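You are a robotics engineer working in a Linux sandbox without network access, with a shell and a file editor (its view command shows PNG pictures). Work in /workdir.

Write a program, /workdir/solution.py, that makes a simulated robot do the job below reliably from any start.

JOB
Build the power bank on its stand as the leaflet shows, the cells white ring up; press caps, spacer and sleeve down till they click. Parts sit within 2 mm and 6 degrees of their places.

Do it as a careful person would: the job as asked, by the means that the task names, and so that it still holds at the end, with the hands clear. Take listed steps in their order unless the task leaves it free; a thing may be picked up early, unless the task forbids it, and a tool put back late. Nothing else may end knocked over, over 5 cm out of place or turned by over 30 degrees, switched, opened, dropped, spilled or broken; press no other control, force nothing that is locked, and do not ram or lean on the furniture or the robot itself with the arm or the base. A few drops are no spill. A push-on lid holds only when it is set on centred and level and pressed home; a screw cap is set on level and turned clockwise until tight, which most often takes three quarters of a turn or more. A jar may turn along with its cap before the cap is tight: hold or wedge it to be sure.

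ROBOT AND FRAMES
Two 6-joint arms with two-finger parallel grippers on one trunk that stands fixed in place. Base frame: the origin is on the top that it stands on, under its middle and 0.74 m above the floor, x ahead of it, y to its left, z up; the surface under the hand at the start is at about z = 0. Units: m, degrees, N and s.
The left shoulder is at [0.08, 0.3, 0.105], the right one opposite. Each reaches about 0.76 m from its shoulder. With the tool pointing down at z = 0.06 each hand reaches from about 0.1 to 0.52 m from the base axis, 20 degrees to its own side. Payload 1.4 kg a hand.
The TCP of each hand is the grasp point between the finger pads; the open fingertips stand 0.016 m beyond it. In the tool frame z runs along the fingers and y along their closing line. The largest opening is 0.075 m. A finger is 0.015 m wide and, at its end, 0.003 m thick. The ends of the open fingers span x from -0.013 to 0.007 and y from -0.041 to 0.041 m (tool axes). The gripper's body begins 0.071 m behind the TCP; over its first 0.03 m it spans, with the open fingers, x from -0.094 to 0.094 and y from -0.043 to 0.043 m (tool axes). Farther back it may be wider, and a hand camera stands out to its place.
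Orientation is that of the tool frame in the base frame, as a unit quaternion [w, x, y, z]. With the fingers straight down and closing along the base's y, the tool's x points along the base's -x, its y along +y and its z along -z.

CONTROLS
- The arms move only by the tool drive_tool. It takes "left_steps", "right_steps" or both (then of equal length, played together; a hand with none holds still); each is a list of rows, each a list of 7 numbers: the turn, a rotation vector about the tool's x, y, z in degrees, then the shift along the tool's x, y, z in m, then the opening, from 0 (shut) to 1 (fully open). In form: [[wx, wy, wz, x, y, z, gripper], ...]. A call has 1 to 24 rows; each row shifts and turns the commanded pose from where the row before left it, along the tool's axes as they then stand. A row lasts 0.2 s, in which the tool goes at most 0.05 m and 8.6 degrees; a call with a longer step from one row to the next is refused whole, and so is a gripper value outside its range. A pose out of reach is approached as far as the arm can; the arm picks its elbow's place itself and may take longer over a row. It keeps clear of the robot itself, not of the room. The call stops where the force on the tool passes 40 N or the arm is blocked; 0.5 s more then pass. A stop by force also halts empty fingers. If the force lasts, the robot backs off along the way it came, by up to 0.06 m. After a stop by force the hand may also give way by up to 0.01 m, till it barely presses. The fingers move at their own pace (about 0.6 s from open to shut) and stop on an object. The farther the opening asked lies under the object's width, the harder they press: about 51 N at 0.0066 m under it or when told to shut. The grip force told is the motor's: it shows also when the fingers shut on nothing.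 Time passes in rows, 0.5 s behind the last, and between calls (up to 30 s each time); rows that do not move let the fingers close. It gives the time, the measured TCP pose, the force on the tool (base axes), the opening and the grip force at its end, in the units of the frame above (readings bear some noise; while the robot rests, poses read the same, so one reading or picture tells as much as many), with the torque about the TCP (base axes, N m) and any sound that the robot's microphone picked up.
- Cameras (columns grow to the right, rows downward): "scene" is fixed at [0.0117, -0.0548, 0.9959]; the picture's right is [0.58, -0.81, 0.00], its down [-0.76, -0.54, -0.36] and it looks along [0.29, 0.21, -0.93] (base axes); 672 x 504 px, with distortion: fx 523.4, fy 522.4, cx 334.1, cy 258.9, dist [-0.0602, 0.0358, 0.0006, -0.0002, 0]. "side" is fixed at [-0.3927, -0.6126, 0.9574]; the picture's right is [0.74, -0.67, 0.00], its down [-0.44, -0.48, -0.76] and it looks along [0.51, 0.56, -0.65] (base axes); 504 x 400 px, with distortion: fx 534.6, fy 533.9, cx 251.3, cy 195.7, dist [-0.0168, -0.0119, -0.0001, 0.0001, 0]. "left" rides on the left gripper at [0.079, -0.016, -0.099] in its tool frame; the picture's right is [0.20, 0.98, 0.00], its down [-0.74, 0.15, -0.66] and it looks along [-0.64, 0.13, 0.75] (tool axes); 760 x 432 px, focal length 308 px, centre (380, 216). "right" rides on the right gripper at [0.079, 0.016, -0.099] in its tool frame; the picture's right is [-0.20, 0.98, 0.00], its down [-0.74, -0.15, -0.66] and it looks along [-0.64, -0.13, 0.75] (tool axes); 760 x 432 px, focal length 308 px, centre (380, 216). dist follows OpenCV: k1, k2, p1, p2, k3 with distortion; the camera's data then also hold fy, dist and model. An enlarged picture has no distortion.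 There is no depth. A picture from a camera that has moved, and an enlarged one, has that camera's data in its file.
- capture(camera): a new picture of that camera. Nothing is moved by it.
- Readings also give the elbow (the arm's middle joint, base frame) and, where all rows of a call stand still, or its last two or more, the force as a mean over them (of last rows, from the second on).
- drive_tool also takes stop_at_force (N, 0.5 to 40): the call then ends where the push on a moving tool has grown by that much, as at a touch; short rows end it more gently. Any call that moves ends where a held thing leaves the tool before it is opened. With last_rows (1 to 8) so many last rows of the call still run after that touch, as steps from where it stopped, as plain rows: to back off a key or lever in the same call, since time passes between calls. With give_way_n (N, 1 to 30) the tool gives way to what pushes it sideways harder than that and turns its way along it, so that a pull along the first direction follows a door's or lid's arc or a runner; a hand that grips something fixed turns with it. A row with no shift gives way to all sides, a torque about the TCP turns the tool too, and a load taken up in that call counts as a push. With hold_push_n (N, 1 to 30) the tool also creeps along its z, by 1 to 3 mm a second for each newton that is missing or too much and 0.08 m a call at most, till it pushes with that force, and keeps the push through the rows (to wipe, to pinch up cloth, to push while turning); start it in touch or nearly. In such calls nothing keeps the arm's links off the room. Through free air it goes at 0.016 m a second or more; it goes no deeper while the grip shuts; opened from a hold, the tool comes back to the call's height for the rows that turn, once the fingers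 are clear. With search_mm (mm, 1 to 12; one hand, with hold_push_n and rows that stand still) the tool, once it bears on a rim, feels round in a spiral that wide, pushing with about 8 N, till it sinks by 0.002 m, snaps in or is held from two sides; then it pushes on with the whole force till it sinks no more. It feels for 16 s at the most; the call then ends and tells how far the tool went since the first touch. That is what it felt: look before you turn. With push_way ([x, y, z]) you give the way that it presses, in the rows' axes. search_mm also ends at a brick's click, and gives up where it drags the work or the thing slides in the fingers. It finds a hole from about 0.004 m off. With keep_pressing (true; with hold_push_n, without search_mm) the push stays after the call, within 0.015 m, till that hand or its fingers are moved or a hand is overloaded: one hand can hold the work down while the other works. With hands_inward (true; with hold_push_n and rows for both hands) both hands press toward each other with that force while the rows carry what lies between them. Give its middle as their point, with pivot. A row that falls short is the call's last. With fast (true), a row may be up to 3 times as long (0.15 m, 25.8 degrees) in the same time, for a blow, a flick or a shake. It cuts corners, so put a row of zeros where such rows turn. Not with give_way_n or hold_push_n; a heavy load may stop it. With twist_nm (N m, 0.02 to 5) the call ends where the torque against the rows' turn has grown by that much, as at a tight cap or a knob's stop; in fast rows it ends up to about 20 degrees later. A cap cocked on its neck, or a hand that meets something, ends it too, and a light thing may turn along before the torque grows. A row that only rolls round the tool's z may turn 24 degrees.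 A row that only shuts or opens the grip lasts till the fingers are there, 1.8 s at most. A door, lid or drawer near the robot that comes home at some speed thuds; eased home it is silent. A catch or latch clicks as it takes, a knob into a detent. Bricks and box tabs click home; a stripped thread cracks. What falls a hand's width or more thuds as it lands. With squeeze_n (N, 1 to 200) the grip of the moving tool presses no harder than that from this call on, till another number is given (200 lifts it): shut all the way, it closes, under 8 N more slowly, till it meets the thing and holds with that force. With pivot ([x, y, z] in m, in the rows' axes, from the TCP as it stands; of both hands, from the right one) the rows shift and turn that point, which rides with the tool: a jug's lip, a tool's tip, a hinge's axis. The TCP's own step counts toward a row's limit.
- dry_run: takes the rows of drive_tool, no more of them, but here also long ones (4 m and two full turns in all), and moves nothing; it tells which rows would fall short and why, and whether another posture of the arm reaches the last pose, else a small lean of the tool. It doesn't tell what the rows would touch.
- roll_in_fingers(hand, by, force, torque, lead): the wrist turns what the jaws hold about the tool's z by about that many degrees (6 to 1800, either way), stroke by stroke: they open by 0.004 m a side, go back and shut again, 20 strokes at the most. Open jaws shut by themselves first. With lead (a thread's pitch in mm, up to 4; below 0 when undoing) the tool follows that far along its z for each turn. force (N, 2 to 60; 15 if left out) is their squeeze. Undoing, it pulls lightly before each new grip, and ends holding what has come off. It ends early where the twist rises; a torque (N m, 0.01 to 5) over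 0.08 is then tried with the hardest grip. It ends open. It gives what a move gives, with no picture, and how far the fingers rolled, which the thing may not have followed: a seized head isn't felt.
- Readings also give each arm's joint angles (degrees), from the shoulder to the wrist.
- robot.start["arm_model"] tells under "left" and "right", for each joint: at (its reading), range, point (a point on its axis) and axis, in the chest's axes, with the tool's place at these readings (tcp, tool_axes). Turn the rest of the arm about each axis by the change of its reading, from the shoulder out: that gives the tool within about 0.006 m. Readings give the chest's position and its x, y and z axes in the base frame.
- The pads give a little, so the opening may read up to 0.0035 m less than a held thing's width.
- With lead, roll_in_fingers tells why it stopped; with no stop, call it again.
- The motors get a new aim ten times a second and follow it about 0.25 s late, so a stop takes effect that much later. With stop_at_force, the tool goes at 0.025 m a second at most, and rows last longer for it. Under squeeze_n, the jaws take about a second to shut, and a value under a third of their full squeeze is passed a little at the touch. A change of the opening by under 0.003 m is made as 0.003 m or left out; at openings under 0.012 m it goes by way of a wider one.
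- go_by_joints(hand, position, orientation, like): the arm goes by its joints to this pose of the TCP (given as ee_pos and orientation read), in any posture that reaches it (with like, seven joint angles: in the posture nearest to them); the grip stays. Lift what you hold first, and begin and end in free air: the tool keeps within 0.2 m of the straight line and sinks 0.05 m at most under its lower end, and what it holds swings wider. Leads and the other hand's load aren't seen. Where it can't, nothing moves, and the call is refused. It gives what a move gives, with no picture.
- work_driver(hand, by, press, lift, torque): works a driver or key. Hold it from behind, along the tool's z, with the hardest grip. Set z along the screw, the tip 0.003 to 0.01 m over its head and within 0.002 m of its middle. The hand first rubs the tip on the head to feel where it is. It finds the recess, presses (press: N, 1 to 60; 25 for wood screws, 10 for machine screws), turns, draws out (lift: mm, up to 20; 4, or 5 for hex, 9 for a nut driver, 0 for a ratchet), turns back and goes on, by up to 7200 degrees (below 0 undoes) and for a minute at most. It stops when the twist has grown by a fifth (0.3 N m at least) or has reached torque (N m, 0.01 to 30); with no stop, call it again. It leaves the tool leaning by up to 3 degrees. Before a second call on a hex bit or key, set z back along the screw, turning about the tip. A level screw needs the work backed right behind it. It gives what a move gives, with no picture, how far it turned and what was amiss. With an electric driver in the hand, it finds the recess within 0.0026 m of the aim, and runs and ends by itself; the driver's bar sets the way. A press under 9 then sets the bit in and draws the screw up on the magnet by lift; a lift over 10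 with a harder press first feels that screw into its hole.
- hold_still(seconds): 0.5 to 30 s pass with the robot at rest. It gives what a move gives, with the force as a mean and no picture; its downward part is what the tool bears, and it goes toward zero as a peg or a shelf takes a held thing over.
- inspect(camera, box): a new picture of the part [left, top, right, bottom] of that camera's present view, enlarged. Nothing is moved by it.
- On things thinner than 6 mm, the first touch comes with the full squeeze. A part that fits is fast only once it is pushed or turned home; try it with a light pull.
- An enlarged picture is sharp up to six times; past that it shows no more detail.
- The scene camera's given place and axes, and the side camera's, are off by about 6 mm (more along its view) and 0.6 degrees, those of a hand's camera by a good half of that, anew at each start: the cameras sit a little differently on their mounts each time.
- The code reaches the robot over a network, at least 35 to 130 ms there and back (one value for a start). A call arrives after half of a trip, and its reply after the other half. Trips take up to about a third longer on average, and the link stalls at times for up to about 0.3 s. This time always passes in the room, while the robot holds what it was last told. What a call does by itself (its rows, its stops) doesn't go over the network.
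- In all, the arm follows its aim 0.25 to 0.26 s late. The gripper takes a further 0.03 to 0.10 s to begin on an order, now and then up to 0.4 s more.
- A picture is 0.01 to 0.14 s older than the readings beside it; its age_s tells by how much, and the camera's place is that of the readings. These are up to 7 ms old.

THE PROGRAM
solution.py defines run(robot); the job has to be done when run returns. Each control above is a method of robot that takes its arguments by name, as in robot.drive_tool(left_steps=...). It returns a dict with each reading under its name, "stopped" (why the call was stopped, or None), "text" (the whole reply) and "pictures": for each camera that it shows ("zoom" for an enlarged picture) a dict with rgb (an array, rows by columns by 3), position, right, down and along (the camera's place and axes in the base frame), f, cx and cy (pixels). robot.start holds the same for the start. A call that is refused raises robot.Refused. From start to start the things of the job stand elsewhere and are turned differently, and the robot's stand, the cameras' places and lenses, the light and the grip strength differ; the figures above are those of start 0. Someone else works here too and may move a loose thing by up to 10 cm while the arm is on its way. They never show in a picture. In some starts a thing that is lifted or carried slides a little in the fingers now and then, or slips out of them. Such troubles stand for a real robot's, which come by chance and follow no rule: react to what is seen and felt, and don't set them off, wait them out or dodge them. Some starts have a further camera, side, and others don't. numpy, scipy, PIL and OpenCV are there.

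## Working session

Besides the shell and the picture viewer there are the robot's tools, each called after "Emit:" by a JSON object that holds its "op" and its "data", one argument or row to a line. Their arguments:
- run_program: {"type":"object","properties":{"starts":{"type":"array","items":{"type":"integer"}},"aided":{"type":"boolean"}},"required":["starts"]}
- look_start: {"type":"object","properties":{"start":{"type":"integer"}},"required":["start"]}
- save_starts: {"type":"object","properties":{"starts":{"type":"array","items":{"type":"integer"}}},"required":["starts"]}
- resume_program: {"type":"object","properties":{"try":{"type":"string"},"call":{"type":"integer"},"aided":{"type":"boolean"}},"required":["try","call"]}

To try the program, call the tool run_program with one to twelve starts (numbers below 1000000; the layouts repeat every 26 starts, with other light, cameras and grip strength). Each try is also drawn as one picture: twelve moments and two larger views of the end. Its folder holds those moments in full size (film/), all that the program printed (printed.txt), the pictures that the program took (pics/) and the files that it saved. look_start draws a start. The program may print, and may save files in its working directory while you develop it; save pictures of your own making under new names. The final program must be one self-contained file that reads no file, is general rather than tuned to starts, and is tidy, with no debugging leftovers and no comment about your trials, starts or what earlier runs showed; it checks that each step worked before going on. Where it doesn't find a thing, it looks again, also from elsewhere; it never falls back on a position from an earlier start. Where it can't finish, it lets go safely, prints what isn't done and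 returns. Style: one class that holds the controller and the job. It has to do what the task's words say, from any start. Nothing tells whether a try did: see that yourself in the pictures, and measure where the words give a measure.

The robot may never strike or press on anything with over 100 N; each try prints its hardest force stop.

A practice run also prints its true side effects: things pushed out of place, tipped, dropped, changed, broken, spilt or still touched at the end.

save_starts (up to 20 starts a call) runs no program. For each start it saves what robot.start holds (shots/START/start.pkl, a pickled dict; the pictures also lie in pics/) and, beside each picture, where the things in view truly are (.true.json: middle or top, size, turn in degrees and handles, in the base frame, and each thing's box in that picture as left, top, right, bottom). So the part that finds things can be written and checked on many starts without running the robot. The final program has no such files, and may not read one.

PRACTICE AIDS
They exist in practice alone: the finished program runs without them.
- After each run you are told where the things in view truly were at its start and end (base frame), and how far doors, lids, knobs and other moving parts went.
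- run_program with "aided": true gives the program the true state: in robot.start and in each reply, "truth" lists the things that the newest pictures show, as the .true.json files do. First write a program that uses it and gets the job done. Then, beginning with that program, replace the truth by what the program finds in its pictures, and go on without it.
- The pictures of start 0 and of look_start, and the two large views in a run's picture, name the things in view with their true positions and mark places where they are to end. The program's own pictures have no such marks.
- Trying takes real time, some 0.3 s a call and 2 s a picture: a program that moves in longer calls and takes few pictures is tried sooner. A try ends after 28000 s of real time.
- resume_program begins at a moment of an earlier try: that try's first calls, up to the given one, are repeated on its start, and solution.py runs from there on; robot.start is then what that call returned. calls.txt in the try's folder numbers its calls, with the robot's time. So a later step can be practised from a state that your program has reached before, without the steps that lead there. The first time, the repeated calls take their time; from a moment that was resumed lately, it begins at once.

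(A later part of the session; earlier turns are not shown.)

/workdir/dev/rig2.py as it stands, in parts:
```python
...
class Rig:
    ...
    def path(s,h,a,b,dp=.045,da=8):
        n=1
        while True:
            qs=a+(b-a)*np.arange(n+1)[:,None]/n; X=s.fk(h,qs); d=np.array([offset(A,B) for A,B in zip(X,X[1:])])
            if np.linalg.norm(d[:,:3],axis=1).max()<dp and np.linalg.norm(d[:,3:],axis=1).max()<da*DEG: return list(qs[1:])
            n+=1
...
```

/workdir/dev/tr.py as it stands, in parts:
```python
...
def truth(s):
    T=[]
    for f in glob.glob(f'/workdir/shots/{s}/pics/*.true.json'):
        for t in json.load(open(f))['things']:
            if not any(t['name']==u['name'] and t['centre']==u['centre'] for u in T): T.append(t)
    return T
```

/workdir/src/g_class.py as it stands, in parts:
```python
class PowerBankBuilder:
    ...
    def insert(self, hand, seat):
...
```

```bash
cd /workdir && cat src/d_vision.py src/e_room.py
```

```text
# ---------------------------------------------------------------- pictures

TABLE_COLOUR = np.array([85.0, 125.0, 104.0], np.float32)


def table_gain(rgb):
    """Gains that bring the green table top to its usual colour; None where it doesn't show."""
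    r, g, b = (pixels := rgb[::4, ::4].reshape(-1, 3).astype(np.float32)).T
    table = pixels[(g > 1.3 * r) & (g > 1.06 * b) & (b > 1.05 * r) & (g < 2.6 * r) & (g > 40) & (g < 250)]
    if len(table) < 0.04 * len(pixels):
        return None
    lit = table[table[:, 1] >= np.median(table[:, 1])]
    return TABLE_COLOUR / np.median(lit, axis=0)


def camera_pose(picture):
    axes = np.c_[picture['right'], picture['down'], picture['along']]
    return frame(Rotation.from_matrix(axes).as_matrix(), picture['position'])


def pixels(view, points):
    """Where points in the camera's axes lie in the view."""
    return points[..., :2] / np.maximum(points[..., 2:], 1e-3) * view.f + view.centre


def rays(view, where):
    where = (np.asarray(where, float) - view.centre) / view.f
    return np.concatenate([where, np.ones_like(where[..., :1])], -1)


def inside(view, where, border=0):
    height, width = view.image.shape[:2]
    return np.all((where >= border) & (where <= [width - 1 - border, height - 1 - border]), -1)


def sample(image, where):
    where = np.asarray(where, np.float32)
    return cv2.remap(image, where[..., 0], where[..., 1], cv2.INTER_LINEAR, borderMode=cv2.BORDER_REPLICATE)


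def shrunk(view, factor):
    if factor <= 1:
        return view
    image = cv2.resize(view.image, None, fx=1 / factor, fy=1 / factor, interpolation=cv2.INTER_AREA)
    return Record(image=image, f=view.f / factor, centre=(view.centre + 0.5) / factor - 0.5)


def cropped(view, where, margin):
    low = np.maximum(where.min(0) - margin, 0).astype(int)
    high = (where.max(0) + margin).astype(int)
    return Record(image=view.image[low[1]:high[1], low[0]:high[0]], f=view.f, centre=view.centre - low)


def outline(view, X, shape, step, blockers=()):
    """Points on the edges that the shape shows from pose X in the camera's axes, about a step of pixels
    apart, with their outward normals in the picture, their colour weights and the share that is in sight.
    Blockers are (pose in the camera's axes, model, margin)."""
    eye = inv(X)[:3, 3]
    lines = [(points, weights, k, True) for k, (points, weights) in enumerate(shape.bodies) if weights]
    lines += [(points, weights, 0, False) for points, weights in shape.loops if eye[2] > points[0, 2]]
    found = []
    for points, weights, owner, hull in lines:
        seen = apply(X, points)
        where = pixels(view, seen)
        a = cv2.convexHull(where.astype(np.float32), returnPoints=False)[:, 0] if hull else np.arange(len(points))
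        b = np.roll(a, -1)
        along = where[b] - where[a]
        length = np.linalg.norm(along, axis=1) + 1e-9
        count = int(np.clip(length.sum() / step, 10, 400))
        run = (np.arange(count) + 0.5) * length.sum() / count
        k = np.searchsorted(np.cumsum(length), run)
        t = 1 + (run - np.cumsum(length)[k]) / length[k]
        t = (t * seen[a[k], 2] / (t * seen[a[k], 2] + (1 - t) * seen[b[k], 2]))[:, None]
        sense = np.sign(np.sum(where[a, 0] * where[b, 1] - where[a, 1] * where[b, 0]))
        found.append(np.c_[points[a[k]] * (1 - t) + points[b[k]] * t, sense * unit(along[k])[:, ::-1] * [1, -1],
                           np.tile(weights, (count, 1)), np.full(count, owner)])
    found = np.vstack(found)
    points, owner = found[:, :3], found[:, 8]
    shown = np.ones(len(points), bool)
    for k, bounds in enumerate(shape.bounds):
        shown &= (owner == k) | ~hidden(eye, points + unit(eye - points) * MM, bounds, 0.15 * MM)
    seen = apply(X, points)
    clear = shown & inside(view, pixels(view, seen), 4) & (seen[:, 2] > 0.02)
    for Y, other, margin in blockers:
        ends = apply(inv(Y), seen - unit(seen) * (2.5 * margin + 0.5 * MM))
        for bounds in other.bounds:
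            clear &= ~hidden(inv(Y)[:3, 3], ends, bounds, margin)
    found = found[clear]
    return found[:, :3], found[:, 3:5], found[:, 5:8], clear.sum() / max(shown.sum(), 1)


def edge_offsets(view, where, normals, weights, reach):
    """How far along each normal the best edge of the wanted colour lies, and whether there is one."""
    steps = np.arange(-reach - 3, reach + 4)
    line = where[:, None] + steps[None, :, None] * normals[:, None]
    aside = 1.5 * (normals[:, ::-1] * [-1, 1])[:, None]
    profile = np.einsum('ijk,ik->ij', sum(sample(view.image, line + k * aside) for k in (-1, 0, 1)) / 3, weights)
    fall = (profile[:, :-4] + 2 * profile[:, 1:-3] - 2 * profile[:, 3:-1] - profile[:, 4:]) / 6
    steps = steps[3:-3]
    peak = (fall[:, 1:-1] >= fall[:, :-2]) & (fall[:, 1:-1] >= fall[:, 2:])
    score = np.where(peak, fall[:, 1:-1] * np.exp(-0.5 * (steps / (0.8 * reach)) ** 2), -1)
    i, j = np.arange(len(where)), score.argmax(1)
    before, best, after = fall[i, j], fall[i, j + 1], fall[i, j + 2]
    fine = np.clip(0.5 * (before - after) / np.minimum(before - 2 * best + after, -1e-6), -0.5, 0.5)
    return steps[j] + fine, (score[i, j] > 0) & (best > 3)


def pixel_rates(view, X, points, normals):
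    """How far edge points move along their normals in the picture as the pose is nudged."""
    seen = apply(X, points)
    g = np.c_[normals, -np.sum(normals * seen[:, :2], 1) / seen[:, 2]] * view.f / seen[:, 2:] @ X[:3, :3]
    return np.c_[g, np.cross(points, g)]


def rough_pose(view, X, shape, prior, blockers):
    """The best match of the outline among poses that the prior allows, and the step of that search in pixels."""
    middle = (shape.low + shape.high) / 2
    rates = pixel_rates(view, X, np.tile(middle, (2, 1)), np.eye(2))
    scatter = rates @ prior @ rates.T
    reach = min(3 * np.sqrt(np.linalg.eigvalsh(scatter)[-1]) + 3, 300)
    factor = max(1.0, reach / 18)
    small = shrunk(view, factor)
    smooth = cv2.GaussianBlur(small.image, (0, 0), 0.9)
    slopes = [cv2.Sobel(smooth, -1, 1, 0) / -8, cv2.Sobel(smooth, -1, 0, 1) / -8]
    span = np.arange(-round(reach / factor), round(reach / factor) + 1)
    moves = np.stack(np.meshgrid(span, span), -1).reshape(-1, 2)
    unlikely = 0.02 * np.sum(moves @ np.linalg.inv(scatter / factor ** 2 + np.eye(2)) * moves, 1)
    toward = unit(X[:3, :3].T @ apply(X, middle))
    radius = (shape.high - shape.low)[:2].max() / 2 * small.f / X[2, 3]

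    def tries(sigma):
        count = min(int(2.5 * sigma * radius / 2 + 0.5), 5)
        return np.linspace(-2.5 * sigma, 2.5 * sigma, 2 * count + 1) if count else [0.0]

    best = (-np.inf, X, moves[0] * 0)
    for yaw, scale in itertools.product(tries(np.sqrt(prior[5, 5])),
                                        tries(np.sqrt(toward @ prior[:3, :3] @ toward) / X[2, 3])):
        Y = nudge(X, np.r_[toward * scale * X[2, 3], 0, 0, yaw])
        points, normals, weights, _ = outline(small, Y, shape, max(2, radius / 9), blockers)
        if len(points) < 6:
            continue
        where = pixels(small, apply(Y, points))[:, None] + moves
        score = np.zeros(len(moves))
        for w in np.unique(weights, axis=0):
            these = np.all(weights == w, 1)
            fall = sum(sample(slope @ w.astype(np.float32), where[these]) * normals[these, k, None]
                       for k, slope in enumerate(slopes))
            score += np.clip(fall, -3, 6).sum(0)
        score = score / len(points) - unlikely
        if score.max() > best[0]:
            best = (score.max(), Y, moves[score.argmax()])
    _, Y, move = best
    ray = unit(apply(Y, middle))
    swing = frame(rot(np.cross(ray, unit(rays(small, pixels(small, ray) + move)))))
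    d = offset(X, Y) + prior @ rates.T @ np.linalg.solve(scatter + 1e-3 * np.eye(2), move * factor)
    Z = nudge(X, d)
    Z[:3, 3] += unit(apply(swing @ Y, middle)) * np.linalg.norm(apply(Z, middle)) - apply(Z, middle)
    return Z, factor


def fit_pose(view, X, shape, prior, blockers=()):
    """Fits the shape's edges to the view, starting from the expected pose X with its covariance.
    Gives the pose, the information that the picture holds about it, its pull against the expectation,
    the matched share of the edges in sight, and the share that is in sight; None where next to nothing is."""
    points, normals, _, _ = outline(view, X, shape, 12, blockers)
    if len(points) < 5:
        return None
    rates = pixel_rates(view, X, points, normals)
    reach = 2.5 * np.sqrt(np.sum(rates @ prior * rates, 1).mean())
    view = cropped(view, pixels(view, apply(X, shape.corners)), 3 * reach + 20)
    Y = X
    if reach > 9:
        Y, factor = rough_pose(view, X, shape, prior, blockers)
        reach = 4 * factor
    stiffness = np.linalg.inv(prior)
    for reach in (max(reach, 4), max(reach / 1.5, 4), max(reach / 2.5, 3), max(reach / 4, 3), 3):
        level = shrunk(view, reach / 7)
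        reach = int(round(min(reach, 7)))
        points, normals, weights, share = outline(level, Y, shape, 4, blockers)
        if len(points) < 8:
            return None
        where = pixels(level, apply(Y, points))
        offsets, good = edge_offsets(level, where, normals, weights, reach)
        goal = where + offsets[:, None] * normals
        for _ in range(3):
            miss = np.sum((goal - pixels(level, apply(Y, points))) * normals, 1)
            rates = pixel_rates(level, Y, points, normals)
            w = good / (1 + (miss / (0.35 * reach)) ** 2) ** 2 * min(1.0, 60 / len(points))
            information = rates.T @ (rates * w[:, None])
            Y = nudge(Y, np.linalg.solve(information + stiffness, rates.T @ (w * miss) + stiffness @ offset(Y, X)))
    close = max(1.2, 0.3 * MM * view.f / Y[2, 3])
    return Record(pose=Y, information=information, pull=stiffness @ offset(X, Y),
                  match=np.mean(good & (np.abs(miss) < close)), share=share)


def mosaic(whole, tiles, zoom):
    """One undistorted view from enlarged pictures of the same camera, evened out in brightness."""
    height, width = np.multiply(whole['rgb'].shape[:2], zoom)
    view = Record(image=np.zeros((height, width, 3), np.float32), f=whole['f'] * zoom,
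                  centre=np.array([whole['cx'], whole['cy']]) * zoom - 0.5)
    gain = table_gain(whole['rgb'])
    gain = np.ones(3) if gain is None else gain
    for tile in tiles:
        k = view.f / tile['f']
        move = np.c_[np.eye(2) * k, view.centre - k * (np.array([tile['cx'], tile['cy']]) - 0.5)]
        rgb = tile['rgb'].astype(np.float32)
        same = cv2.warpAffine(whole['rgb'], np.c_[np.eye(2) * zoom / k, (0.5 * (zoom - 1) - move[:, 2]) / k],
                              rgb.shape[1::-1], borderMode=cv2.BORDER_REPLICATE)
        rgb *= (gain * np.median((same[::6, ::6] + 1.0) / (rgb[::6, ::6] + 1.0))).astype(np.float32)
        cv2.warpAffine(rgb, move, (int(width), int(height)), view.image, borderMode=cv2.BORDER_TRANSPARENT)
    return view


# ---------------------------------------------------------------- finding things

# Ranges of log(red / green), log(blue / green) and brightness.
COLOURS = {
    'table': ((-0.56, -0.24), (-0.3, -0.09), (35, 255)),
    'card': ((0.03, 0.24), (-0.33, -0.1), (45, 230)),
    'stand': ((-0.17, -0.035), (0.02, 0.16), (50, 170)),
    'foot cap': ((-0.2, 0.2), (-0.25, 0.2), (0, 62)),
    'plate': ((0.26, 0.65), (-0.55, -0.17), (60, 400)),
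    'spacer': ((-0.1, 0.09), (-0.14, 0.02), (105, 400)),
    'cell': ((0.05, 0.8), (0.35, 1.3), (35, 400)),
    'bridge': ((0.8, 2.5), (-0.45, 0.25), (55, 400)),
    'board': ((-1.3, -0.45), (-0.7, -0.31), (35, 200)),
    'sleeve': ((-1.6, -0.25), (0.17, 1.0), (25, 400)),
    'top cap': ((-0.07, 0.05), (-0.045, 0.06), (100, 400)),
    'dust cap': ((0.42, 1.0), (-1.6, -0.65), (70, 400)),
}
BENCH = np.array([[-0.1, -0.62], [0.64, 0.82]])


def coloured(view, *names):
    """Mask of the pixels that have one of the named colours."""
    if not hasattr(view, 'tints'):
        r, g, b = cv2.split(cv2.GaussianBlur(view.image, (0, 0), 0.8) + 1)
        view.tints = cv2.merge([np.log(r / g), np.log(b / g), np.maximum(np.maximum(r, g), b)])
    return np.any([cv2.inRange(view.tints, *np.transpose(COLOURS[name])) for name in names], 0)


def lookup(view, mask, points):
    """The mask's value at points given in the camera's axes; 0 outside the view."""
    scale = view.f / np.maximum(points[..., 2], 1e-3)
    u, v = (np.rint(points[..., k] * scale + view.centre[k]).astype(int) for k in (0, 1))
    within = (u >= 0) & (v >= 0) & (u < mask.shape[1]) & (v < mask.shape[0]) & (points[..., 2] > 0.02)
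    return within & mask[v * within, u * within]


def lying(shape):
    """The pose of a tube or cell that has fallen over, about its middle."""
    return shift(z=shape.high[1]) @ turn(EX, np.pi / 2) @ shift(z=-shape.high[2] / 2)


def likely_places(view, eye, kind, rest, count):
    """Poses at which the thing's colour fills its outline and the bench shows round it, best first."""
    to_camera = inv(eye)
    corners = apply(rest, MODELS[kind].corners)
    low, high = corners.min(0), corners.max(0)
    size = (high - low)[:2] / 2
    heights = (0.8 * high[2], 0.45 * high[2]) if high[2] > 0.04 else (high[2],)
    scale = view.f / max(eye[2, 3], 0.1)
    kernel = cv2.getStructuringElement(cv2.MORPH_ELLIPSE, (2 * int(scale * min(0.013, size.min() * 1.15)) + 1,) * 2)
    ground, tinted = coloured(view, 'table', 'card'), coloured(view, kind)
    if kind == 'cell':  # from above, little but its white top shows
        own = (cv2.dilate(tinted.astype(np.uint8), kernel) > 0) & ~ground
    else:
        speck = np.ones((1, 1) if kind == 'spacer' else (2, 2), np.uint8)
        own = cv2.morphologyEx(cv2.morphologyEx(tinted.astype(np.uint8), cv2.MORPH_OPEN, speck), cv2.MORPH_CLOSE, kernel) > 0
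    way = rays(view, np.argwhere(own[::2, ::2])[:, ::-1] * 2) @ eye[:3, :3].T
    way = way[way[:, 2] < -0.1]
    pitch = np.clip(size.min() / 3, 3 * MM, 7 * MM)
    spots = np.rint((eye[:2, 3] + way[:, :2] * (heights[0] - eye[2, 3]) / way[:, 2:]) / pitch)
    spots = np.unique(spots @ [1, 1j]) * pitch
    spots = np.c_[spots.real, spots.imag, np.zeros(len(spots))]
    spots = spots[np.all((spots[:, :2] > BENCH[0]) & (spots[:, :2] < BENCH[1]), 1)]
    square = np.stack(np.meshgrid(np.linspace(-0.85, 0.85, 6), np.linspace(-0.7, 0.7, 3)), -1).reshape(-1, 2)
    border = np.array([(x, y) for x in np.linspace(-1, 1, 5) for y in (-1, 0, 1) if max(abs(x), abs(y)) == 1])
    within = np.vstack([np.c_[square * size, np.full(len(square), z)] for z in heights])
    around = [np.c_[border * (size + 7 * MM), np.full(len(border), z)] for z in (low[2], high[2])]
    yaws = np.arange(0, np.pi, 10 * DEG) if size.max() > 1.2 * size.min() else np.zeros(1)
    scores = np.zeros((len(spots), len(yaws)))
    middles = apply(to_camera, spots)[:, None].astype(np.float32)
    for k, yaw in enumerate(yaws):
        R = to_camera[:3, :3] @ rot(EZ * yaw)
        clear = np.any([lookup(view, ground, middles + ring @ R.T) for ring in around], 0).mean(1)
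        some = clear > 0.3
        spill = np.all([lookup(view, tinted, middles[some] + ring @ R.T) for ring in around], 0).mean(1)
        scores[some, k] = (lookup(view, own, middles[some] + within @ R.T).mean(1) - spill) * (0.3 + 0.7 * clear[some])
    places = []
    while len(places) < count and scores.size and scores.max() > 0.3:
        i, k = np.unravel_index(scores.argmax(), scores.shape)
        places.append(flat(*spots[i], yaws[k]) @ rest)
        scores[np.linalg.norm(spots - spots[i], axis=1) < max(size.max(), 0.017)] = 0
    return places


# ---------------------------------------------------------------- the room

GRID = 6 * MM
LEVELS = np.arange(0, 0.34, 0.01)
COLUMNS = np.stack(np.meshgrid(*(np.arange(a, b, GRID) for a, b in BENCH.T), indexing='ij'), -1)
FEET = np.dstack([COLUMNS, np.zeros(COLUMNS.shape[:2])])
FIXTURES = [(shift(), 0.05, 0.03), (shift(), 0.025, 1.0)] + [(frame(p=base), 0.06, 0.15) for base in BASES.values()]
ROUGH_HAND = np.array([(0, 0, -10, 45, 0), (-15, 0, -60, 55, 0), (-65, 0, -60, 55, 0), (65, 0, -95, 35, 0),
                       (-44, 0, -125, 35, 0), (-44, 0, -185, 42, 0)]) * MM


def free_heights(view, eye, ground):
    """For each column of the bench, the lowest level through which the view sees bare ground."""
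    to_camera = inv(eye)
    feet = apply(to_camera, FEET).astype(np.float32)
    heights = np.full(COLUMNS.shape[:2], np.inf)
    for z in LEVELS[LEVELS < eye[2, 3] - 0.03][::-1]:
        heights[lookup(view, ground, feet + (z * to_camera[:3, 2]).astype(np.float32))] = z
    return heights


def distance_field(heights):
    """Distances to whatever stands on the bench. What no view looks through is taken to lean back
    like the leaflets; a row in which no table shows is a wall."""
    heights = heights.copy()
    x, y = COLUMNS[..., 0], COLUMNS[..., 1]
    bare = heights == 0
    far_edge = np.where(bare, x, -np.inf).max(0)
    behind = np.maximum(x - np.maximum(grey_opening(far_edge, 25), 0.42), 0)
    heights = np.minimum(heights, np.maximum(0.03 + 2.2 * behind, np.where(x < 0.4, 0.06, 0.13 * (x < far_edge))))
    heights[(x < 0) | (np.min([np.hypot(*(COLUMNS - X[:2, 3]).T).T for X, _, _ in FIXTURES], 0) < 0.1)] = 0
    heights[y > y[:, bare.sum(0) > 10].max() + GRID] = np.inf
    across = np.stack([cv2.distanceTransform((heights <= z).astype(np.uint8), cv2.DIST_L2, 5) for z in LEVELS], -1)
    across = np.minimum(across, 100) * GRID
    return np.stack([np.hypot(across, np.maximum(z - LEVELS - 0.005, 0)).min(-1) for z in LEVELS], -1) - np.maximum(
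        heights[..., None].clip(0, 1) - LEVELS, 0) / 3


def room_distance(field, points):
    where = np.concatenate([(points[..., :2] - BENCH[0]) / GRID, points[..., 2:] / LEVELS[1]], -1)
    return map_coordinates(field, np.moveaxis(where, -1, 0), order=1, mode='nearest')


def prism_distance(X, half, height, points):
    """Signed distance of points from an upright prism with round ends that stands at pose X."""
    p = apply(inv(X), points)
    radius = min(half[1], 0.013) if half[0] > half[1] else half[1]
    a, b = np.abs(p[..., 0]) - half[0] + radius, np.abs(p[..., 1]) - half[1] + radius
    side = np.hypot(np.maximum(a, 0), np.maximum(b, 0)) + np.minimum(np.maximum(a, b), 0) - radius
    up = np.abs(p[..., 2] - height / 2) - height / 2
    return np.hypot(np.maximum(side, 0), np.maximum(up, 0)) + np.minimum(np.maximum(side, up), 0)


def hand_balls(width):
    """Balls (x, y, z, radius, room to spare) that cover the gripper, in the tool's axes."""
    finger = [(x, y, z, r, spare) for xs, y, z, r, spare in (
        ((-3, 4), 1.4, 14.5, 1.5, 0), ((-11, -3, 5), 2, 6, 2, 0), ((-18, -7, 4), 3, -3, 3, 0),
        ((-29, -14, 1), 6, -16, 6, 1), ((-45, -24, -3), 11, -32, 11, 3), ((-80, -45, -8), 14, -50, 14, 4)) for x in xs]
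    finger = np.array(finger) * MM + [0, width / 2, 0, 0, 0]
    body = [(x, y, -64, 18, 5) for x in (-77, -44, -11) for y in (-27, 0, 27)]
    body += [(79, -12, -99, 20, 5), (79, 12, -99, 20, 5), (50, 0, -90, 16, 5), (20, 0, -85, 16, 5),
             (-44, 0, -100, 30, 6), (-44, 0, -135, 30, 6), (-44, 0, -166, 36, 8), (-44, 0, -200, 36, 8)]
    return np.vstack([finger, finger * [1, -1, 1, 1, 1], np.array(body) * MM])


def load_balls(X, shape):
    """Balls on the surface of a held thing."""
    counts = np.ceil((shape.high - shape.low) / 0.028).astype(int) + 1
    r = 2 * MM
    points = list(itertools.product(*(np.linspace(a + r, b - r, n) for a, b, n in zip(shape.low, shape.high, counts))))
    return np.c_[apply(X, points), np.full(len(points), r), np.zeros(len(points))]


def arm_balls(base, q, carried):
    """Centres, radii and wanted spare room of the balls on the arm and of those that its tool carries."""
    X, joints = chain(base, q)
    mix = np.array([[0.45, 0.55, 0, 0], [0, 1, 0, 0], [0, 0.75, 0.25, 0], [0, 0.5, 0.5, 0], [0, 0.25, 0.75, 0], [0, 0, 1, 0]])
    centres = carried[:, :3] @ np.swapaxes(X[..., :3, :3], -1, -2) + X[..., None, :3, 3]
    return (np.concatenate([centres, mix @ joints], -2), np.r_[carried[:, 3], 0.04, 0.05, 0.04, 0.04, 0.04, 0.045],
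            np.r_[carried[:, 4], np.full(len(mix), 0.01)])
```

```bash
cd /workdir && cat dev/lib.py dev/dbg.py dev/steps.py dev/mock.py dev/show.py dev/tr.py solution.py; ls runs | tail -20; ls runs/027_start0 | head -30
```

```text
import glob,pickle,time,sys
for _f in sorted(glob.glob('/workdir/src/*.py')): exec(compile(open(_f).read(),_f,'exec'))
np.set_printoptions(precision=3,suppress=True,linewidth=200)
from mont import mont
from tr import truth
KIND={'steel assembly stand':'stand','black foot cap':'foot cap','copper contact plate':'plate','white cell spacer':'spacer','purple round cell':'cell','red cell bridge':'bridge','green charger board':'board','blue metal sleeve':'sleeve','grey top cap':'top cap','orange dust cap':'dust cap'}
def rpose(r,h):
    w,x,y,z=r[h+'_orientation']; return frame(Rotation.from_quat([x,y,z,w]).as_matrix(),r[h+'_ee_pos'])
def mkview(c,gain=None):
    g=table_gain(c['rgb']) if gain is None else gain
    if g is None: g=np.ones(3,np.float32)
    return Record(image=c['rgb'].astype(np.float32)*g.astype(np.float32),f=c['f'],centre=np.array([c['cx'],c['cy']])-.5,pose=camera_pose(c),gain=g)
def draw(v,items,k=1,gamma=1):
    im=(255*np.clip(v.image[...,::-1]/255,0,1)**gamma).astype(np.uint8)
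    if k!=1: im=cv2.resize(im,None,fx=k,fy=k,interpolation=cv2.INTER_CUBIC)
    im=np.ascontiguousarray(im)
    for it in items:
        X,sh=it[:2]; P=outline(v,X,sh,4/k,it[2] if len(it)>2 else ())[0]
        for p in np.round((pixels(v,apply(X,P))+.5)*k-.5).astype(int): im[p[1],p[0]]=(0,255,255)
    return im
def cropat(v,X,im,half,k=1):
    c=pixels(v,X[:3,3])*k; return cv2.getRectSubPix(im,(2*half[0],2*half[1]),(float(round(c[0])),float(round(c[1]))))
def tpose(t):
    k=KIND[t['name']]; x,y,z=t['centre']
    if k=='sleeve' and t['foot_top_z'][1]-t['foot_top_z'][0]<.05:
        return flat(x,y,.0147,t['yaw']*DEG)@turn(EX,np.pi/2)@shift(z=-.043)
    return flat(x,y,t['foot_top_z'][0],t['yaw']*DEG)
from lib import *
import lib,os
U=np.array([MM]*3+[DEG]*3)
class Counter:
    def __init__(s,robot,n=0): s._r=robot; s.n=n; s.start=robot.start; s.Refused=robot.Refused; s.last=robot.start; s.truth={}
    def __getattr__(s,k):
        f=getattr(s._r,k)
        def g(**kw):
            s.n+=1; r=f(**kw)
            if r.get('truth'): s.seen=r['truth']
            if 'text' in r and k not in('inspect','capture'):
                t=[l for l in r['text'].split('\n') if not l.startswith(('left','right','chest','clock','truth'))]
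                if any(t): LOG('   TEXT',' | '.join(t)[:300])
            return r
        return g
_log=[None]
def LOG(*a):
    if _log[0] is None: _log[0]=open('log.txt','w')
    print(*a,file=_log[0],flush=True)
def f2(a,n=2): return '['+' '.join(f'{x:.{n}f}' for x in np.ravel(a))+']'
class Dev(PowerBankBuilder):
    keep=True
    def __init__(s,robot):
        super().__init__(Counter(robot)); s.obs=[]
    def note(s,what,*a):
        n=s.robot.n
        if what in('observe','fingers','adopt'):
            view,thing,Z,fit,good=a
            LOG(n,what,thing.kind,getattr(view.camera,'name','kept'),'f%d'%view.f,'OK' if good else 'NO',*(['None'] if fit is None else ['m%.2f s%.2f'%(fit.match,fit.share),f2(offset(Z,fit.pose)/U,1)]))
            if s.keep and view.image.shape[0]<1000:
                if not hasattr(view,'id'):
                    view.id=len(glob.glob('view*.jpg')); cv2.imwrite('view%03d.jpg'%view.id,np.clip(view.image[...,::-1]*.8,0,255).astype(np.uint8),[1,96])
                with open('obs.pkl','ab') as f: pickle.dump(dict(n=n,id=view.id,f=view.f,centre=view.centre,kind=thing.kind,Z=Z,fit=fit,good=good,held=any(thing.parent is h for h in s.hands),built=getattr(thing,'built',0),
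                    blockers=[(Y,next((k for k in MODELS if MODELS[k] is m),None) or m.bodies[0][0][0,1]*2-.00036,g) for Y,m,g in (s.blockers(view,thing,Z) if what!='fingers' else [])]),f)
        elif what=='route': LOG(n,'route',a[0].name,'%.1f'%(a[1]*1e3),f2(np.array(a[2])[:,:3]/DEG,0))
        elif what=='plan': LOG(n,'PLAN',a[0].kind,f2(s.pose(a[0])[:3,3]*1e3,0),a[1].hand.name,'lean %.0f cost %.1f'%(a[2]/DEG,a[1].cost),'' if a[1].spot is None else 'spot '+f2(a[1].spot[:2,3]*1e3,0))
        else: LOG(n,what,*[x.kind if hasattr(x,'kind') else f2(x/U) if np.shape(x)==(6,) else '%.2f'%(x*1e3) if isinstance(x,float) else x for x in a])
    def follow(s,hand,goals,scatter=2.,**o):
        r0=hand.read
        try: super().follow(hand,goals,scatter,**o)
        finally: LOG(s.robot.n,'   mv',hand.name[0],len(goals),'t%.0f'%s.reading['clock'],'d',f2((goals[-1]-r0)/DEG,1),'miss',f2((hand.read-goals[-1])/DEG),'F',f2(s.reading[hand.name+'_contact_force'],1))
    def search(s,views):
        if not isinstance(s.robot,Record):
            s.views=[Record(**{**{k:x for k,x in v.__dict__.items() if k not in('tints','coarse')},'image':cv2.imencode('.jpg',np.clip(v.image*.8,0,255).astype(np.uint8),[1,97,cv2.IMWRITE_JPEG_SAMPLING_FACTOR,cv2.IMWRITE_JPEG_SAMPLING_FACTOR_444])[1]}) for v in views]
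            s.snap('search%d'%s.robot.n); s.views=None
        return super().search(views)
    def tell(s,*kinds):
        T=getattr(s.robot,'seen',None)
        if not T: return
        st=[t for t in T if 'stand' in t['name']]
        if st: s.tstand=st[0]
        S=inv(flat(*s.tstand['centre'][:2],0,s.tstand['yaw']*DEG))
        for t in T:
            c=apply(S,t['centre'])
            if KIND.get(t['name']) in kinds and np.linalg.norm(c[:2])<.07: LOG('   TRUE',KIND[t['name']],f2(c*1e3,1),t['foot_top_z'],'yaw',(t['yaw']-s.tstand['yaw']+90)%180-90,'tilt',t.get('tilt'))
    def snap(s,tag):
        r=s.robot; s.robot=None; s.n=r.n; fl=s.field; s.field=None; rd=s.reading; s.reading={k:v for k,v in rd.items() if k!='pictures'}
        pickle.dump(s.__dict__,open(f'state_{tag}.pkl','wb')); s.robot=r; s.field=fl; s.reading=rd; LOG('SNAP',tag,r.n)
    @classmethod
    def load(c,robot,path):
        s=c.__new__(c); s.__dict__=pickle.load(open(path,'rb')); s.robot=Counter(robot,s.n) if robot else Record(n=0)
        for t in s.things: t.shape=MODELS[t.kind]; t.part=PARTS[t.kind]
        for h in s.hands:
            if not hasattr(h,'lag_cov'): h.lag_cov=np.tile(np.diag([0.3 * DEG, 0.15 * DEG]) ** 2, (6, 1, 1))
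        for v in getattr(s,'views',None) or []: v.image=cv2.imdecode(v.image,1).astype(np.float32)/.8
        if not robot: s.keep=False
        elif 'left_joint angles' in robot.start:
            old=s.reading; s.reading=robot.start
            d=max(np.abs(s.joints(h.name)-h.read).max()/DEG+100*abs(s.width(h)-old[h.name+'_width'])*5 for h in s.hands); LOG('LOAD diff %.2f'%d)
            assert d<2,'replay diverged %.1f'%d
            s.take_reading(robot.start)
        else: s.reading=dict(s.reading)
        return s
from dbg import *
def place(b,t,seat,deep=.004):
    p=b.plan(t,seat); b.park(b.mate(p.hand)); h=p.hand
    b.redefine(t,None,t.pose@p.turn,adjoint(inv(p.turn))@b.rates(t))
    b.pick(h,t,p.grip); b.snap('picked_'+t.kind)
    b.insert(h,seat)
    b.glide(h,b.pose(b.stand)@shift(z=-deep)@seat@inv(t.pose),.015,scatter=None)
    b.look(h,[t,b.stand]); b.note('seated',t,offset(seat,b.relative(b.stand,t)[0])); b.tell(t.kind); b.snap('seated_'+t.kind)
    return h
def leave(b,h,seat):
    t=b.release(h,b.stand); t.built=True; b.rise(h,t.shape.high[2]-t.part.tips+.025); b.loosen(t,spread(1,1,3,1,1,1))
    b.restart(t,b.stand,seat,spread(.5,.5,1,.5,.5,.5)); b.look(h,[b.stand]+[t]*(t.kind!='foot cap')); b.note('left',t,offset(seat,b.relative(b.stand,t)[0])); b.tell(t.kind); b.snap('left_'+t.kind)

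def probe(b,h,seat,guides,n,r,rng,yaw=0):
    t=h.held
    for i in range(n):
        a=rng.uniform(0,2*np.pi); d=r*(.3+.7*rng.uniform()); S=shift(d*np.cos(a),d*np.sin(a))@seat
        goal=b.posture(h,b.entry(t,S)@inv(t.pose)); goal[1]-=.008/b.reach(h); b.approach(h,goal); b.look(h,[t]+guides)
        q,miss=b.crossing(h,seat,h.read); q[1]+=.007/b.reach(h); up=h.read.copy()
        b.follow(h,h.read+np.outer(eased(10),q-h.read),None); b.look(h,[t]+guides)
        o=offset(seat,b.relative(b.stand,t)[0]); b.tell(t.kind); LOG("PROBE",t.kind,f2(miss/U,1),'->',f2(o/U,1),'F',f2(b.reading[h.name+'_contact_force'],1))
        b.rise(h,t.part.lead-o[2]+.008)

def orbit(b,h,t,others=(),n=8,seed=0,top=None,dist=(.02,.07)):
    """views of t from many directions"""
    rng=np.random.default_rng(seed); h.opening=.075; X=b.pose(t); top=t.shape.high[2] if top is None else top; C=[]
    for i in range(600):
        yaw=rng.uniform(0,2*np.pi); T=frame(p=apply(X,[0,0,top]))@turn(EZ,yaw)@turn(EY,rng.uniform(-10,35)*DEG)@turn(EX,rng.uniform(-20,20)*DEG)@DOWN@shift(x=-rng.uniform(0.0,.03),z=-TIP-rng.uniform(*dist))
        q=inverse(h.base,T)-h.error.sum(0)
        if slack(q)>4*DEG and b.clearance(h,q)>.008 and np.linalg.norm(T[:2,3]-h.base[:2])>.16: C.append((q,(T@h.camera.pose)[:3,3]))
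    S=[C[0]]
    while len(S)<n: S.append(max(C,key=lambda c:min(np.linalg.norm(c[1]-s[1]) for s in S)))
    for q,_ in sorted(S,key=lambda s:s[0][5]):
        try: b.travel(h,q)
        except RuntimeError as e: LOG(e); continue
        v=b.photograph(h,[t]); [b.observe(v,x,.5) for x in [t,*others]]
def fix(b):
    for k in ('foot cap','plate','spacer'):
        t=b.found(k)[0]; b.restart(t,b.stand,t.part.seats[0],spread(.3,.3,.3,.2,.1,.3))
def guides(b,t): return [u for u in b.found(*t.part.guides) if u.built or u is b.stand]
def where(b,t,seat,tag): b.note(tag,t,offset(seat,b.relative(b.stand,t)[0])); b.tell(t.kind)
def fetch(b,t,seat):
    p=b.plan(t,seat); b.park(b.mate(p.hand)); h=p.hand
    b.redefine(t,None,t.pose@p.turn,adjoint(inv(p.turn))@b.rates(t)); b.pick(h,t,p.grip); return h
def hover(b,h,seat):
    t=h.held; b.travel(h,b.posture(h,b.entry(t,seat,.022)@inv(t.pose))); b.loosen(t,spread(1.5, 0.1, 1.5, 0.5, 3, 0.01)); b.look(h,[t]+guides(b,t),False)
def down(b,h,seat,force=0):
    t=h.held; b.glide(h,b.entry(t,seat,-t.part.lead-.003)@inv(t.pose),.015,scatter=None); b.look(h,[t]+guides(b,t)); where(b,t,seat,'down')
    if force: LOG('click',b.press(h,force)); b.look(h,[t]+guides(b,t)); where(b,t,seat,'pressed')
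def away(b,h,seat):
    t=b.release(h,b.stand); t.built=True; b.rise(h,t.shape.high[2]-t.part.tips+.025); b.loosen(t,spread(.5,.5,2,1,1,.01 if t.kind=='cell' else 1)); b.look(h,[u for u in guides(b,t) if u is not t]+[t]); where(b,t,seat,'left')
from ana import *
import dbg
dbg._log[0]=open('/tmp/mock.log','w')
class Fake:
    def __init__(s,b):
        s.b=b; s.n=0; s.r=dict(b.reading); s.cmd={h.name:forward(h.base,h.aim) for h in b.hands}; s.q={h.name:h.read.copy() for h in b.hands}
    def drive_tool(s,**kw):
        s.n+=1
        for h in BASES:
            rows=kw.get(h+'_steps',[]); assert len(rows)<=24
            for r in rows:
                assert np.linalg.norm(r[:3])<=8.6 and np.linalg.norm(r[3:6])<=.05 and 0<=r[6]<=1,r
                s.cmd[h]=nudge(s.cmd[h],np.r_[r[3:6],np.array(r[:3])*DEG]); c=inverse(BASES[h],s.cmd[h])
                assert slack(c)>-1.5*DEG,(c/DEG)
                s.q[h]=np.clip(s.q[h],c-FRICTION,c+FRICTION); s.r['clock']+=.2
                s.r[h+'_width']=r[6]*.075 if r[6] else getattr(s.b,'expected',0)
            q=s.q[h]/DEG*SIGNS[h]+[0,0,90,0,90,0]; s.r[h+'_joint angles']=list(np.insert(q,2,0).round(1))
        s.r['text']=''; s.r['stopped']=None; return dict(s.r)
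class Mock(Dev):
    def photograph(s,hand,things=()): s.robot.n+=1; return Record(camera=hand.camera)
    def observe(s,view,thing,least=.6): s.expect(view.camera,thing,s.relative(view.camera,thing)[0],.2,.2,.2,.2,.2,.2); return True
    def carve(s,v): pass
    def pick(s,hand,thing,*a,**k): s.expected=thing.part.width; return super().pick(hand,thing,*a,**k)
    def snap(s,t): pass
def mock(path):
    b=Mock.load(None,path); b.robot=Fake(b); return b
from ana import *
def loadobs(run):
    O=[]
    with open(glob.glob(f'/workdir/runs/{run}*/obs.pkl')[0] if '/' not in run else run+'/obs.pkl','rb') as f:
        while True:
            try: O.append(pickle.load(f))
            except EOFError: break
    d=os.path.dirname(f.name)
    for o in O: o['dir']=d
    return O
def oview(o): return Record(image=cv2.imread(o['dir']+'/view%03d.jpg'%o['id'])[...,::-1].astype(np.float32)/.8,f=o['f'],centre=o['centre'])
def oblock(o): return [(Y,MODELS[k] if isinstance(k,str) else jaws(k) if i==0 else MODELS['foot cap'],g) for i,(Y,k,g) in enumerate(o['blockers'])]
def show(run,ns,cols=2,k=1,gamma=.7,lines=True,out='/workdir/v/a.png',crop=None):
    O=loadobs(run); ims=[]
    for n in ns:
        L=[o for o in O if o['n']==n and o['kind'] in MODELS]; v=oview(L[0]); L=[o for o in L if o['id']==L[0]['id']]
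        im=draw(v,[],k,gamma)
        for o in L if lines else []:
            X=o['fit'].pose if o['fit'] else o['Z']; P=outline(v,X,MODELS[o['kind']],5/k,oblock(o))[0]
            for p in np.round((pixels(v,apply(X,P))+.5)*k-.5).astype(int): im[p[1],p[0]]=(0,255,255) if o['good'] else (0,0,255)
        if crop: im=im[int(crop[1]*k):int(crop[3]*k),int(crop[0]*k):int(crop[2]*k)]
        ims.append(im)
    mont(ims,cols,out,ns)
if __name__=='__main__':
    a=sys.argv; show(a[1],[int(x) for x in a[2].split(',')],**eval('dict(%s)'%(a[3] if len(a)>3 else '')))
import json,glob
def truth(s):
    T=[]
    for f in glob.glob(f'/workdir/shots/{s}/pics/*.true.json'):
        for t in json.load(open(f))['things']:
            if not any(t['name']==u['name'] and t['centre']==u['centre'] for u in T): T.append(t)
    return T
import sys; sys.path.insert(0,'/workdir/dev')
from steps import *
def run(robot):
    b=Dev.load(robot,'/workdir/runs/023_start0/state_picked.pkl'); h=b.hands[0]; t=h.held; fix(b)
    for k in (0,1,2,3,4):
        seat=t.part.seats[k]
        if k: t=min((u for u in b.found('cell') if not u.built),key=lambda u:b.plan(u,seat).cost); h=fetch(b,t,seat); b.snap('got%d'%k)
        b.insert(h,seat); down(b,h,seat,8); away(b,h,seat); b.snap('cell%d'%k)
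    t=b.found('bridge')[0]; seat=t.part.seats[0]; h=fetch(b,t,seat); b.snap('bridge')
    t.part.lead=8*MM; hover(b,h,seat); b.snap('over')
014_start34
014_start35
014_start36
014_start37
015_start0
016_start0
016_start19
017_start0
017_start19
018_start0
019_start0
019_start26
020_start0
021_start0
022_start0
023_start0
024_start0
025_start0
026_start0
027_start0
calls.txt
film
film.png
log.txt
obs.pkl
pics
printed.txt
solution.py
state_bridge.pkl
state_cell0.pkl
state_cell1.pkl
state_cell2.pkl
state_cell3.pkl
state_cell4.pkl
state_got1.pkl
state_got2.pkl
state_got3.pkl
state_got4.pkl
view000.jpg
view001.jpg
view002.jpg
view003.jpg
view004.jpg
view005.jpg
view006.jpg
view007.jpg
view008.jpg
view009.jpg
view010.jpg
view011.jpg
```

View /workdir/start0/pics/000_scene.png

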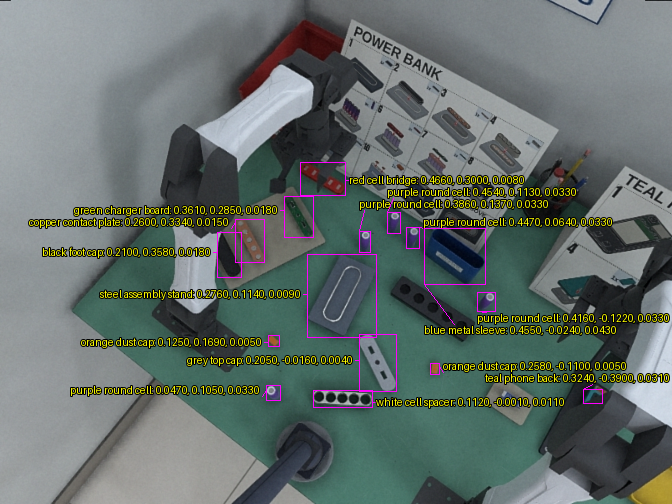

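```bash
cd /workdir && ls v | head -100 | tr '\n' ' '; tail -40 runs/027_start0/log.txt; python3 -c "
import sys; sys.path.insert(0,'dev')
from tr import truth
for t in truth(0): print(t)
" | cut -c1-330
```

```text
a.png b.png c.png d.png m0.png m6.png    TRUE cell [20.4 0.8 55.0] [0.022, 0.087] yaw -30.0 tilt 0
   TRUE cell [-1.0 0.2 55.0] [0.022, 0.087] yaw 82.0 tilt 0
328 press 6.00 17.20 103.96
click False
330 observe cell left f502 NO m0.39 s0.49 [-0.6 0.7 -0.0 0.0 -0.1 -0.0]
330 observe stand left f502 NO m1.00 s0.02 [-0.7 1.3 -2.2 0.4 0.4 0.1]
330 observe spacer left f502 NO m0.52 s0.03 [-1.9 1.4 -1.9 0.4 0.3 -0.2]
330 pressed cell [20.06 -2.81 21.77 -1.17 -5.32 0.37]
   TRUE cell [41.6 0.5 55.0] [0.022, 0.087] yaw -88.0 tilt 0
   TRUE cell [-49.0 3.7 76.0] [0.042, 0.11] yaw 60.0 tilt 11
   TRUE cell [-21.2 0.3 55.0] [0.022, 0.087] yaw -89.0 tilt 0
   TRUE cell [20.4 0.8 55.0] [0.022, 0.087] yaw -30.0 tilt 0
   TRUE cell [-1.0 0.2 55.0] [0.022, 0.087] yaw 82.0 tilt 0
332    mv l 7 t477 d [0.0 -1.4 -7.5 8.8 0.0 0.0] miss [-0.10 -0.73 -0.34 0.47 0.00 0.10] F [-0.1 0.2 -0.6]
333 observe stand left f540 NO m0.78 s0.08 [1.5 0.2 -0.2 0.3 -0.0 -0.0]
333 observe spacer left f540 NO m0.89 s0.05 [1.3 -0.3 -0.7 0.2 -0.0 0.7]
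333 observe cell left f540 NO m0.35 s0.73 [-2.8 4.8 -8.3 2.0 0.3 -0.0]
333 left cell [20.06 -2.81 21.77 -1.17 -5.32 0.37]
   TRUE cell [41.6 0.5 55.0] [0.022, 0.087] yaw -89.0 tilt 0
   TRUE cell [-42.6 -0.3 55.0] [0.022, 0.087] yaw 76.0 tilt 0
   TRUE cell [-21.2 0.3 55.0] [0.022, 0.087] yaw -89.0 tilt 0
   TRUE cell [20.4 0.8 55.0] [0.022, 0.087] yaw -30.0 tilt 0
   TRUE cell [0.0 0.0 55.0] [0.022, 0.087] yaw 82.0 tilt 0
SNAP cell4 333
333 PLAN bridge [470 294 0] left lean 10 cost 0.4 
333 route left 0.0 [-43 -4 8 -1 31 -14 -1 31 -14]
335    mv l 26 t484 d [42.0 35.7 -35.5 19.9 -35.7 134.0] miss [-0.17 0.29 -0.54 1.08 -0.02 0.03] F [-3.4 -0.8 -0.9]
336 observe bridge left f307 OK m1.00 s1.00 [-2.3 -2.7 -1.1 -0.4 0.3 -0.0]
337    mv l 5 t485 d [0.4 0.4 6.3 -7.1 0.2 0.2] miss [0.34 0.24 0.14 -0.54 -0.11 0.31] F [0.7 -0.8 2.2]
338 observe bridge left f591 OK m1.00 s1.00 [-0.7 0.6 0.8 0.0 0.3 0.0]
339    mv l 6 t487 d [-0.3 0.7 2.6 -3.2 0.3 -0.4] miss [-0.05 0.50 -0.17 0.21 -0.13 -0.23] F [-0.6 0.4 0.3]
339 lowered [-0.17 -0.75 2.58 0.50 -0.09 -0.28]
340    mv l 13 t491 d [0.0 -0.4 0.0 0.0 0.0 0.0] miss [0.20 -0.03 0.00 -0.10 -0.10 0.00] F [-1.3 0.1 -0.3]
340 lowered [0.48 0.29 -0.25 -0.02 -0.22 -0.39]
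341 width bridge 25.30
342    mv l 6 t494 d [0.0 -1.2 -3.9 5.1 -0.0 0.0] miss [-0.00 0.58 -0.16 -0.02 0.00 0.00] F [0.1 -1.0 -1.8]
SNAP bridge 342
342 route left 0.0 [-1 33 -9 -39 3 2 -39 3 9]
   TEXT stopped in row 8 (left hand): the held thing left the tool; the commanded pose is now the measured one
343    mv l 29 t496 d [-37.5 -29.9 18.7 4.2 17.3 -134.7] miss [30.92 24.20 -15.97 -2.49 -14.45 111.53] F [2.1 -0.4 0.0]
{'name': 'steel assembly stand', 'centre': [0.276, 0.114, 0.009], 'size': [0.15, 0.08, 0.018], 'yaw': -171.0, 'tilt': 0, 'foot_top_z': [0.0, 0.018], 'box': [222, 205, 282, 252]}
{'name': 'copper contact plate', 'centre': [0.26, 0.334, 0.015], 'size': [0.105, 0.021, 0.003], 'yaw': -116.0, 'tilt': 0, 'foot_top_z': [0.013, 0.016], 'box': [188, 176, 203, 200]}
{'name': 'purple round cell', 'centre': [0.047, 0.105, 0.033], 'size': [0.018, 0.018, 0.065], 'yaw': 92.0, 'tilt': 0, 'foot_top_z': [0.0, 0.065], 'box': [178, 255, 185, 264]}
{'name': 'purple round cell', 'centre': [0.416, -0.122, 0.033], 'size': [0.018, 0.018, 0.065], 'yaw': -12.0, 'tilt': 0, 'foot_top_z': [0.0, 0.065]}
{'name': 'purple round cell', 'centre': [0.447, 0.064, 0.033], 'size': [0.018, 0.018, 0.065], 'yaw': 91.0, 'tilt': 0, 'foot_top_z': [0.0, 0.065], 'box': [308, 190, 318, 212]}
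{'name': 'purple round cell', 'centre': [0.386, 0.137, 0.033], 'size': [0.018, 0.018, 0.065], 'yaw': 151.0, 'tilt': 0, 'foot_top_z': [0.0, 0.065], 'box': [274, 186, 282, 208]}
{'name': 'purple round cell', 'centre': [0.454, 0.113, 0.033], 'size': [0.018, 0.018, 0.065], 'yaw': 128.0, 'tilt': 0, 'foot_top_z': [0.0, 0.065], 'box': [297, 180, 306, 202]}
{'name': 'red cell bridge', 'centre': [0.466, 0.3, 0.008], 'size': [0.11, 0.026, 0.015], 'yaw': -89.0, 'tilt': 0, 'foot_top_z': [0.0, 0.015], 'box': [244, 155, 273, 176]}
{'name': 'green charger board', 'centre': [0.361, 0.285, 0.018], 'size': [0.102, 0.019, 0.01], 'yaw': -116.0, 'tilt': 0, 'foot_top_z': [0.013, 0.023], 'box': [227, 170, 242, 192]}
{'name': 'black foot cap', 'centre': [0.21, 0.358, 0.018], 'size': [0.113, 0.029, 0.01], 'yaw': -116.0, 'tilt': 0, 'foot_top_z': [0.013, 0.023], 'box': [167, 176, 183, 204]}
{'name': 'white cell spacer', 'centre': [0.112, -0.001, 0.011], 'size': [0.106, 0.022, 0.022], 'yaw': -58.0, 'tilt': 0, 'foot_top_z': [0.0, 0.022], 'box': [210, 274, 255, 296]}
{'name': 'blue metal sleeve', 'centre': [0.455, -0.024, 0.043], 'size': [0.113, 0.029, 0.086], 'yaw': -94.0, 'tilt': 0, 'foot_top_z': [0.0, 0.086], 'box': [322, 188, 361, 239]}
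{'name': 'grey top cap', 'centre': [0.205, -0.016, 0.004], 'size': [0.113, 0.029, 0.007], 'yaw': -119.0, 'tilt': 0, 'foot_top_z': [0.0, 0.007], 'box': [256, 253, 278, 290]}
{'name': 'orange dust cap', 'centre': [0.258, -0.11, 0.005], 'size': [0.02, 0.012, 0.009], 'yaw': 24.0, 'tilt': 0, 'foot_top_z': [0.0, 0.009], 'box': [308, 278, 315, 286]}
{'name': 'orange dust cap', 'centre': [0.125, 0.169, 0.005], 'size': [0.02, 0.012, 0.009], 'yaw': -95.0, 'tilt': 0, 'foot_top_z': [0.0, 0.009], 'box': [188, 241, 196, 248]}
{'name': 'teal phone back', 'centre': [0.324, -0.39, 0.031], 'size': [0.058, 0.124, 0.008], 'yaw': -90.0, 'tilt': 0, 'foot_top_z': [0.027, 0.035], 'box': [405, 311, 461, 363]}
```

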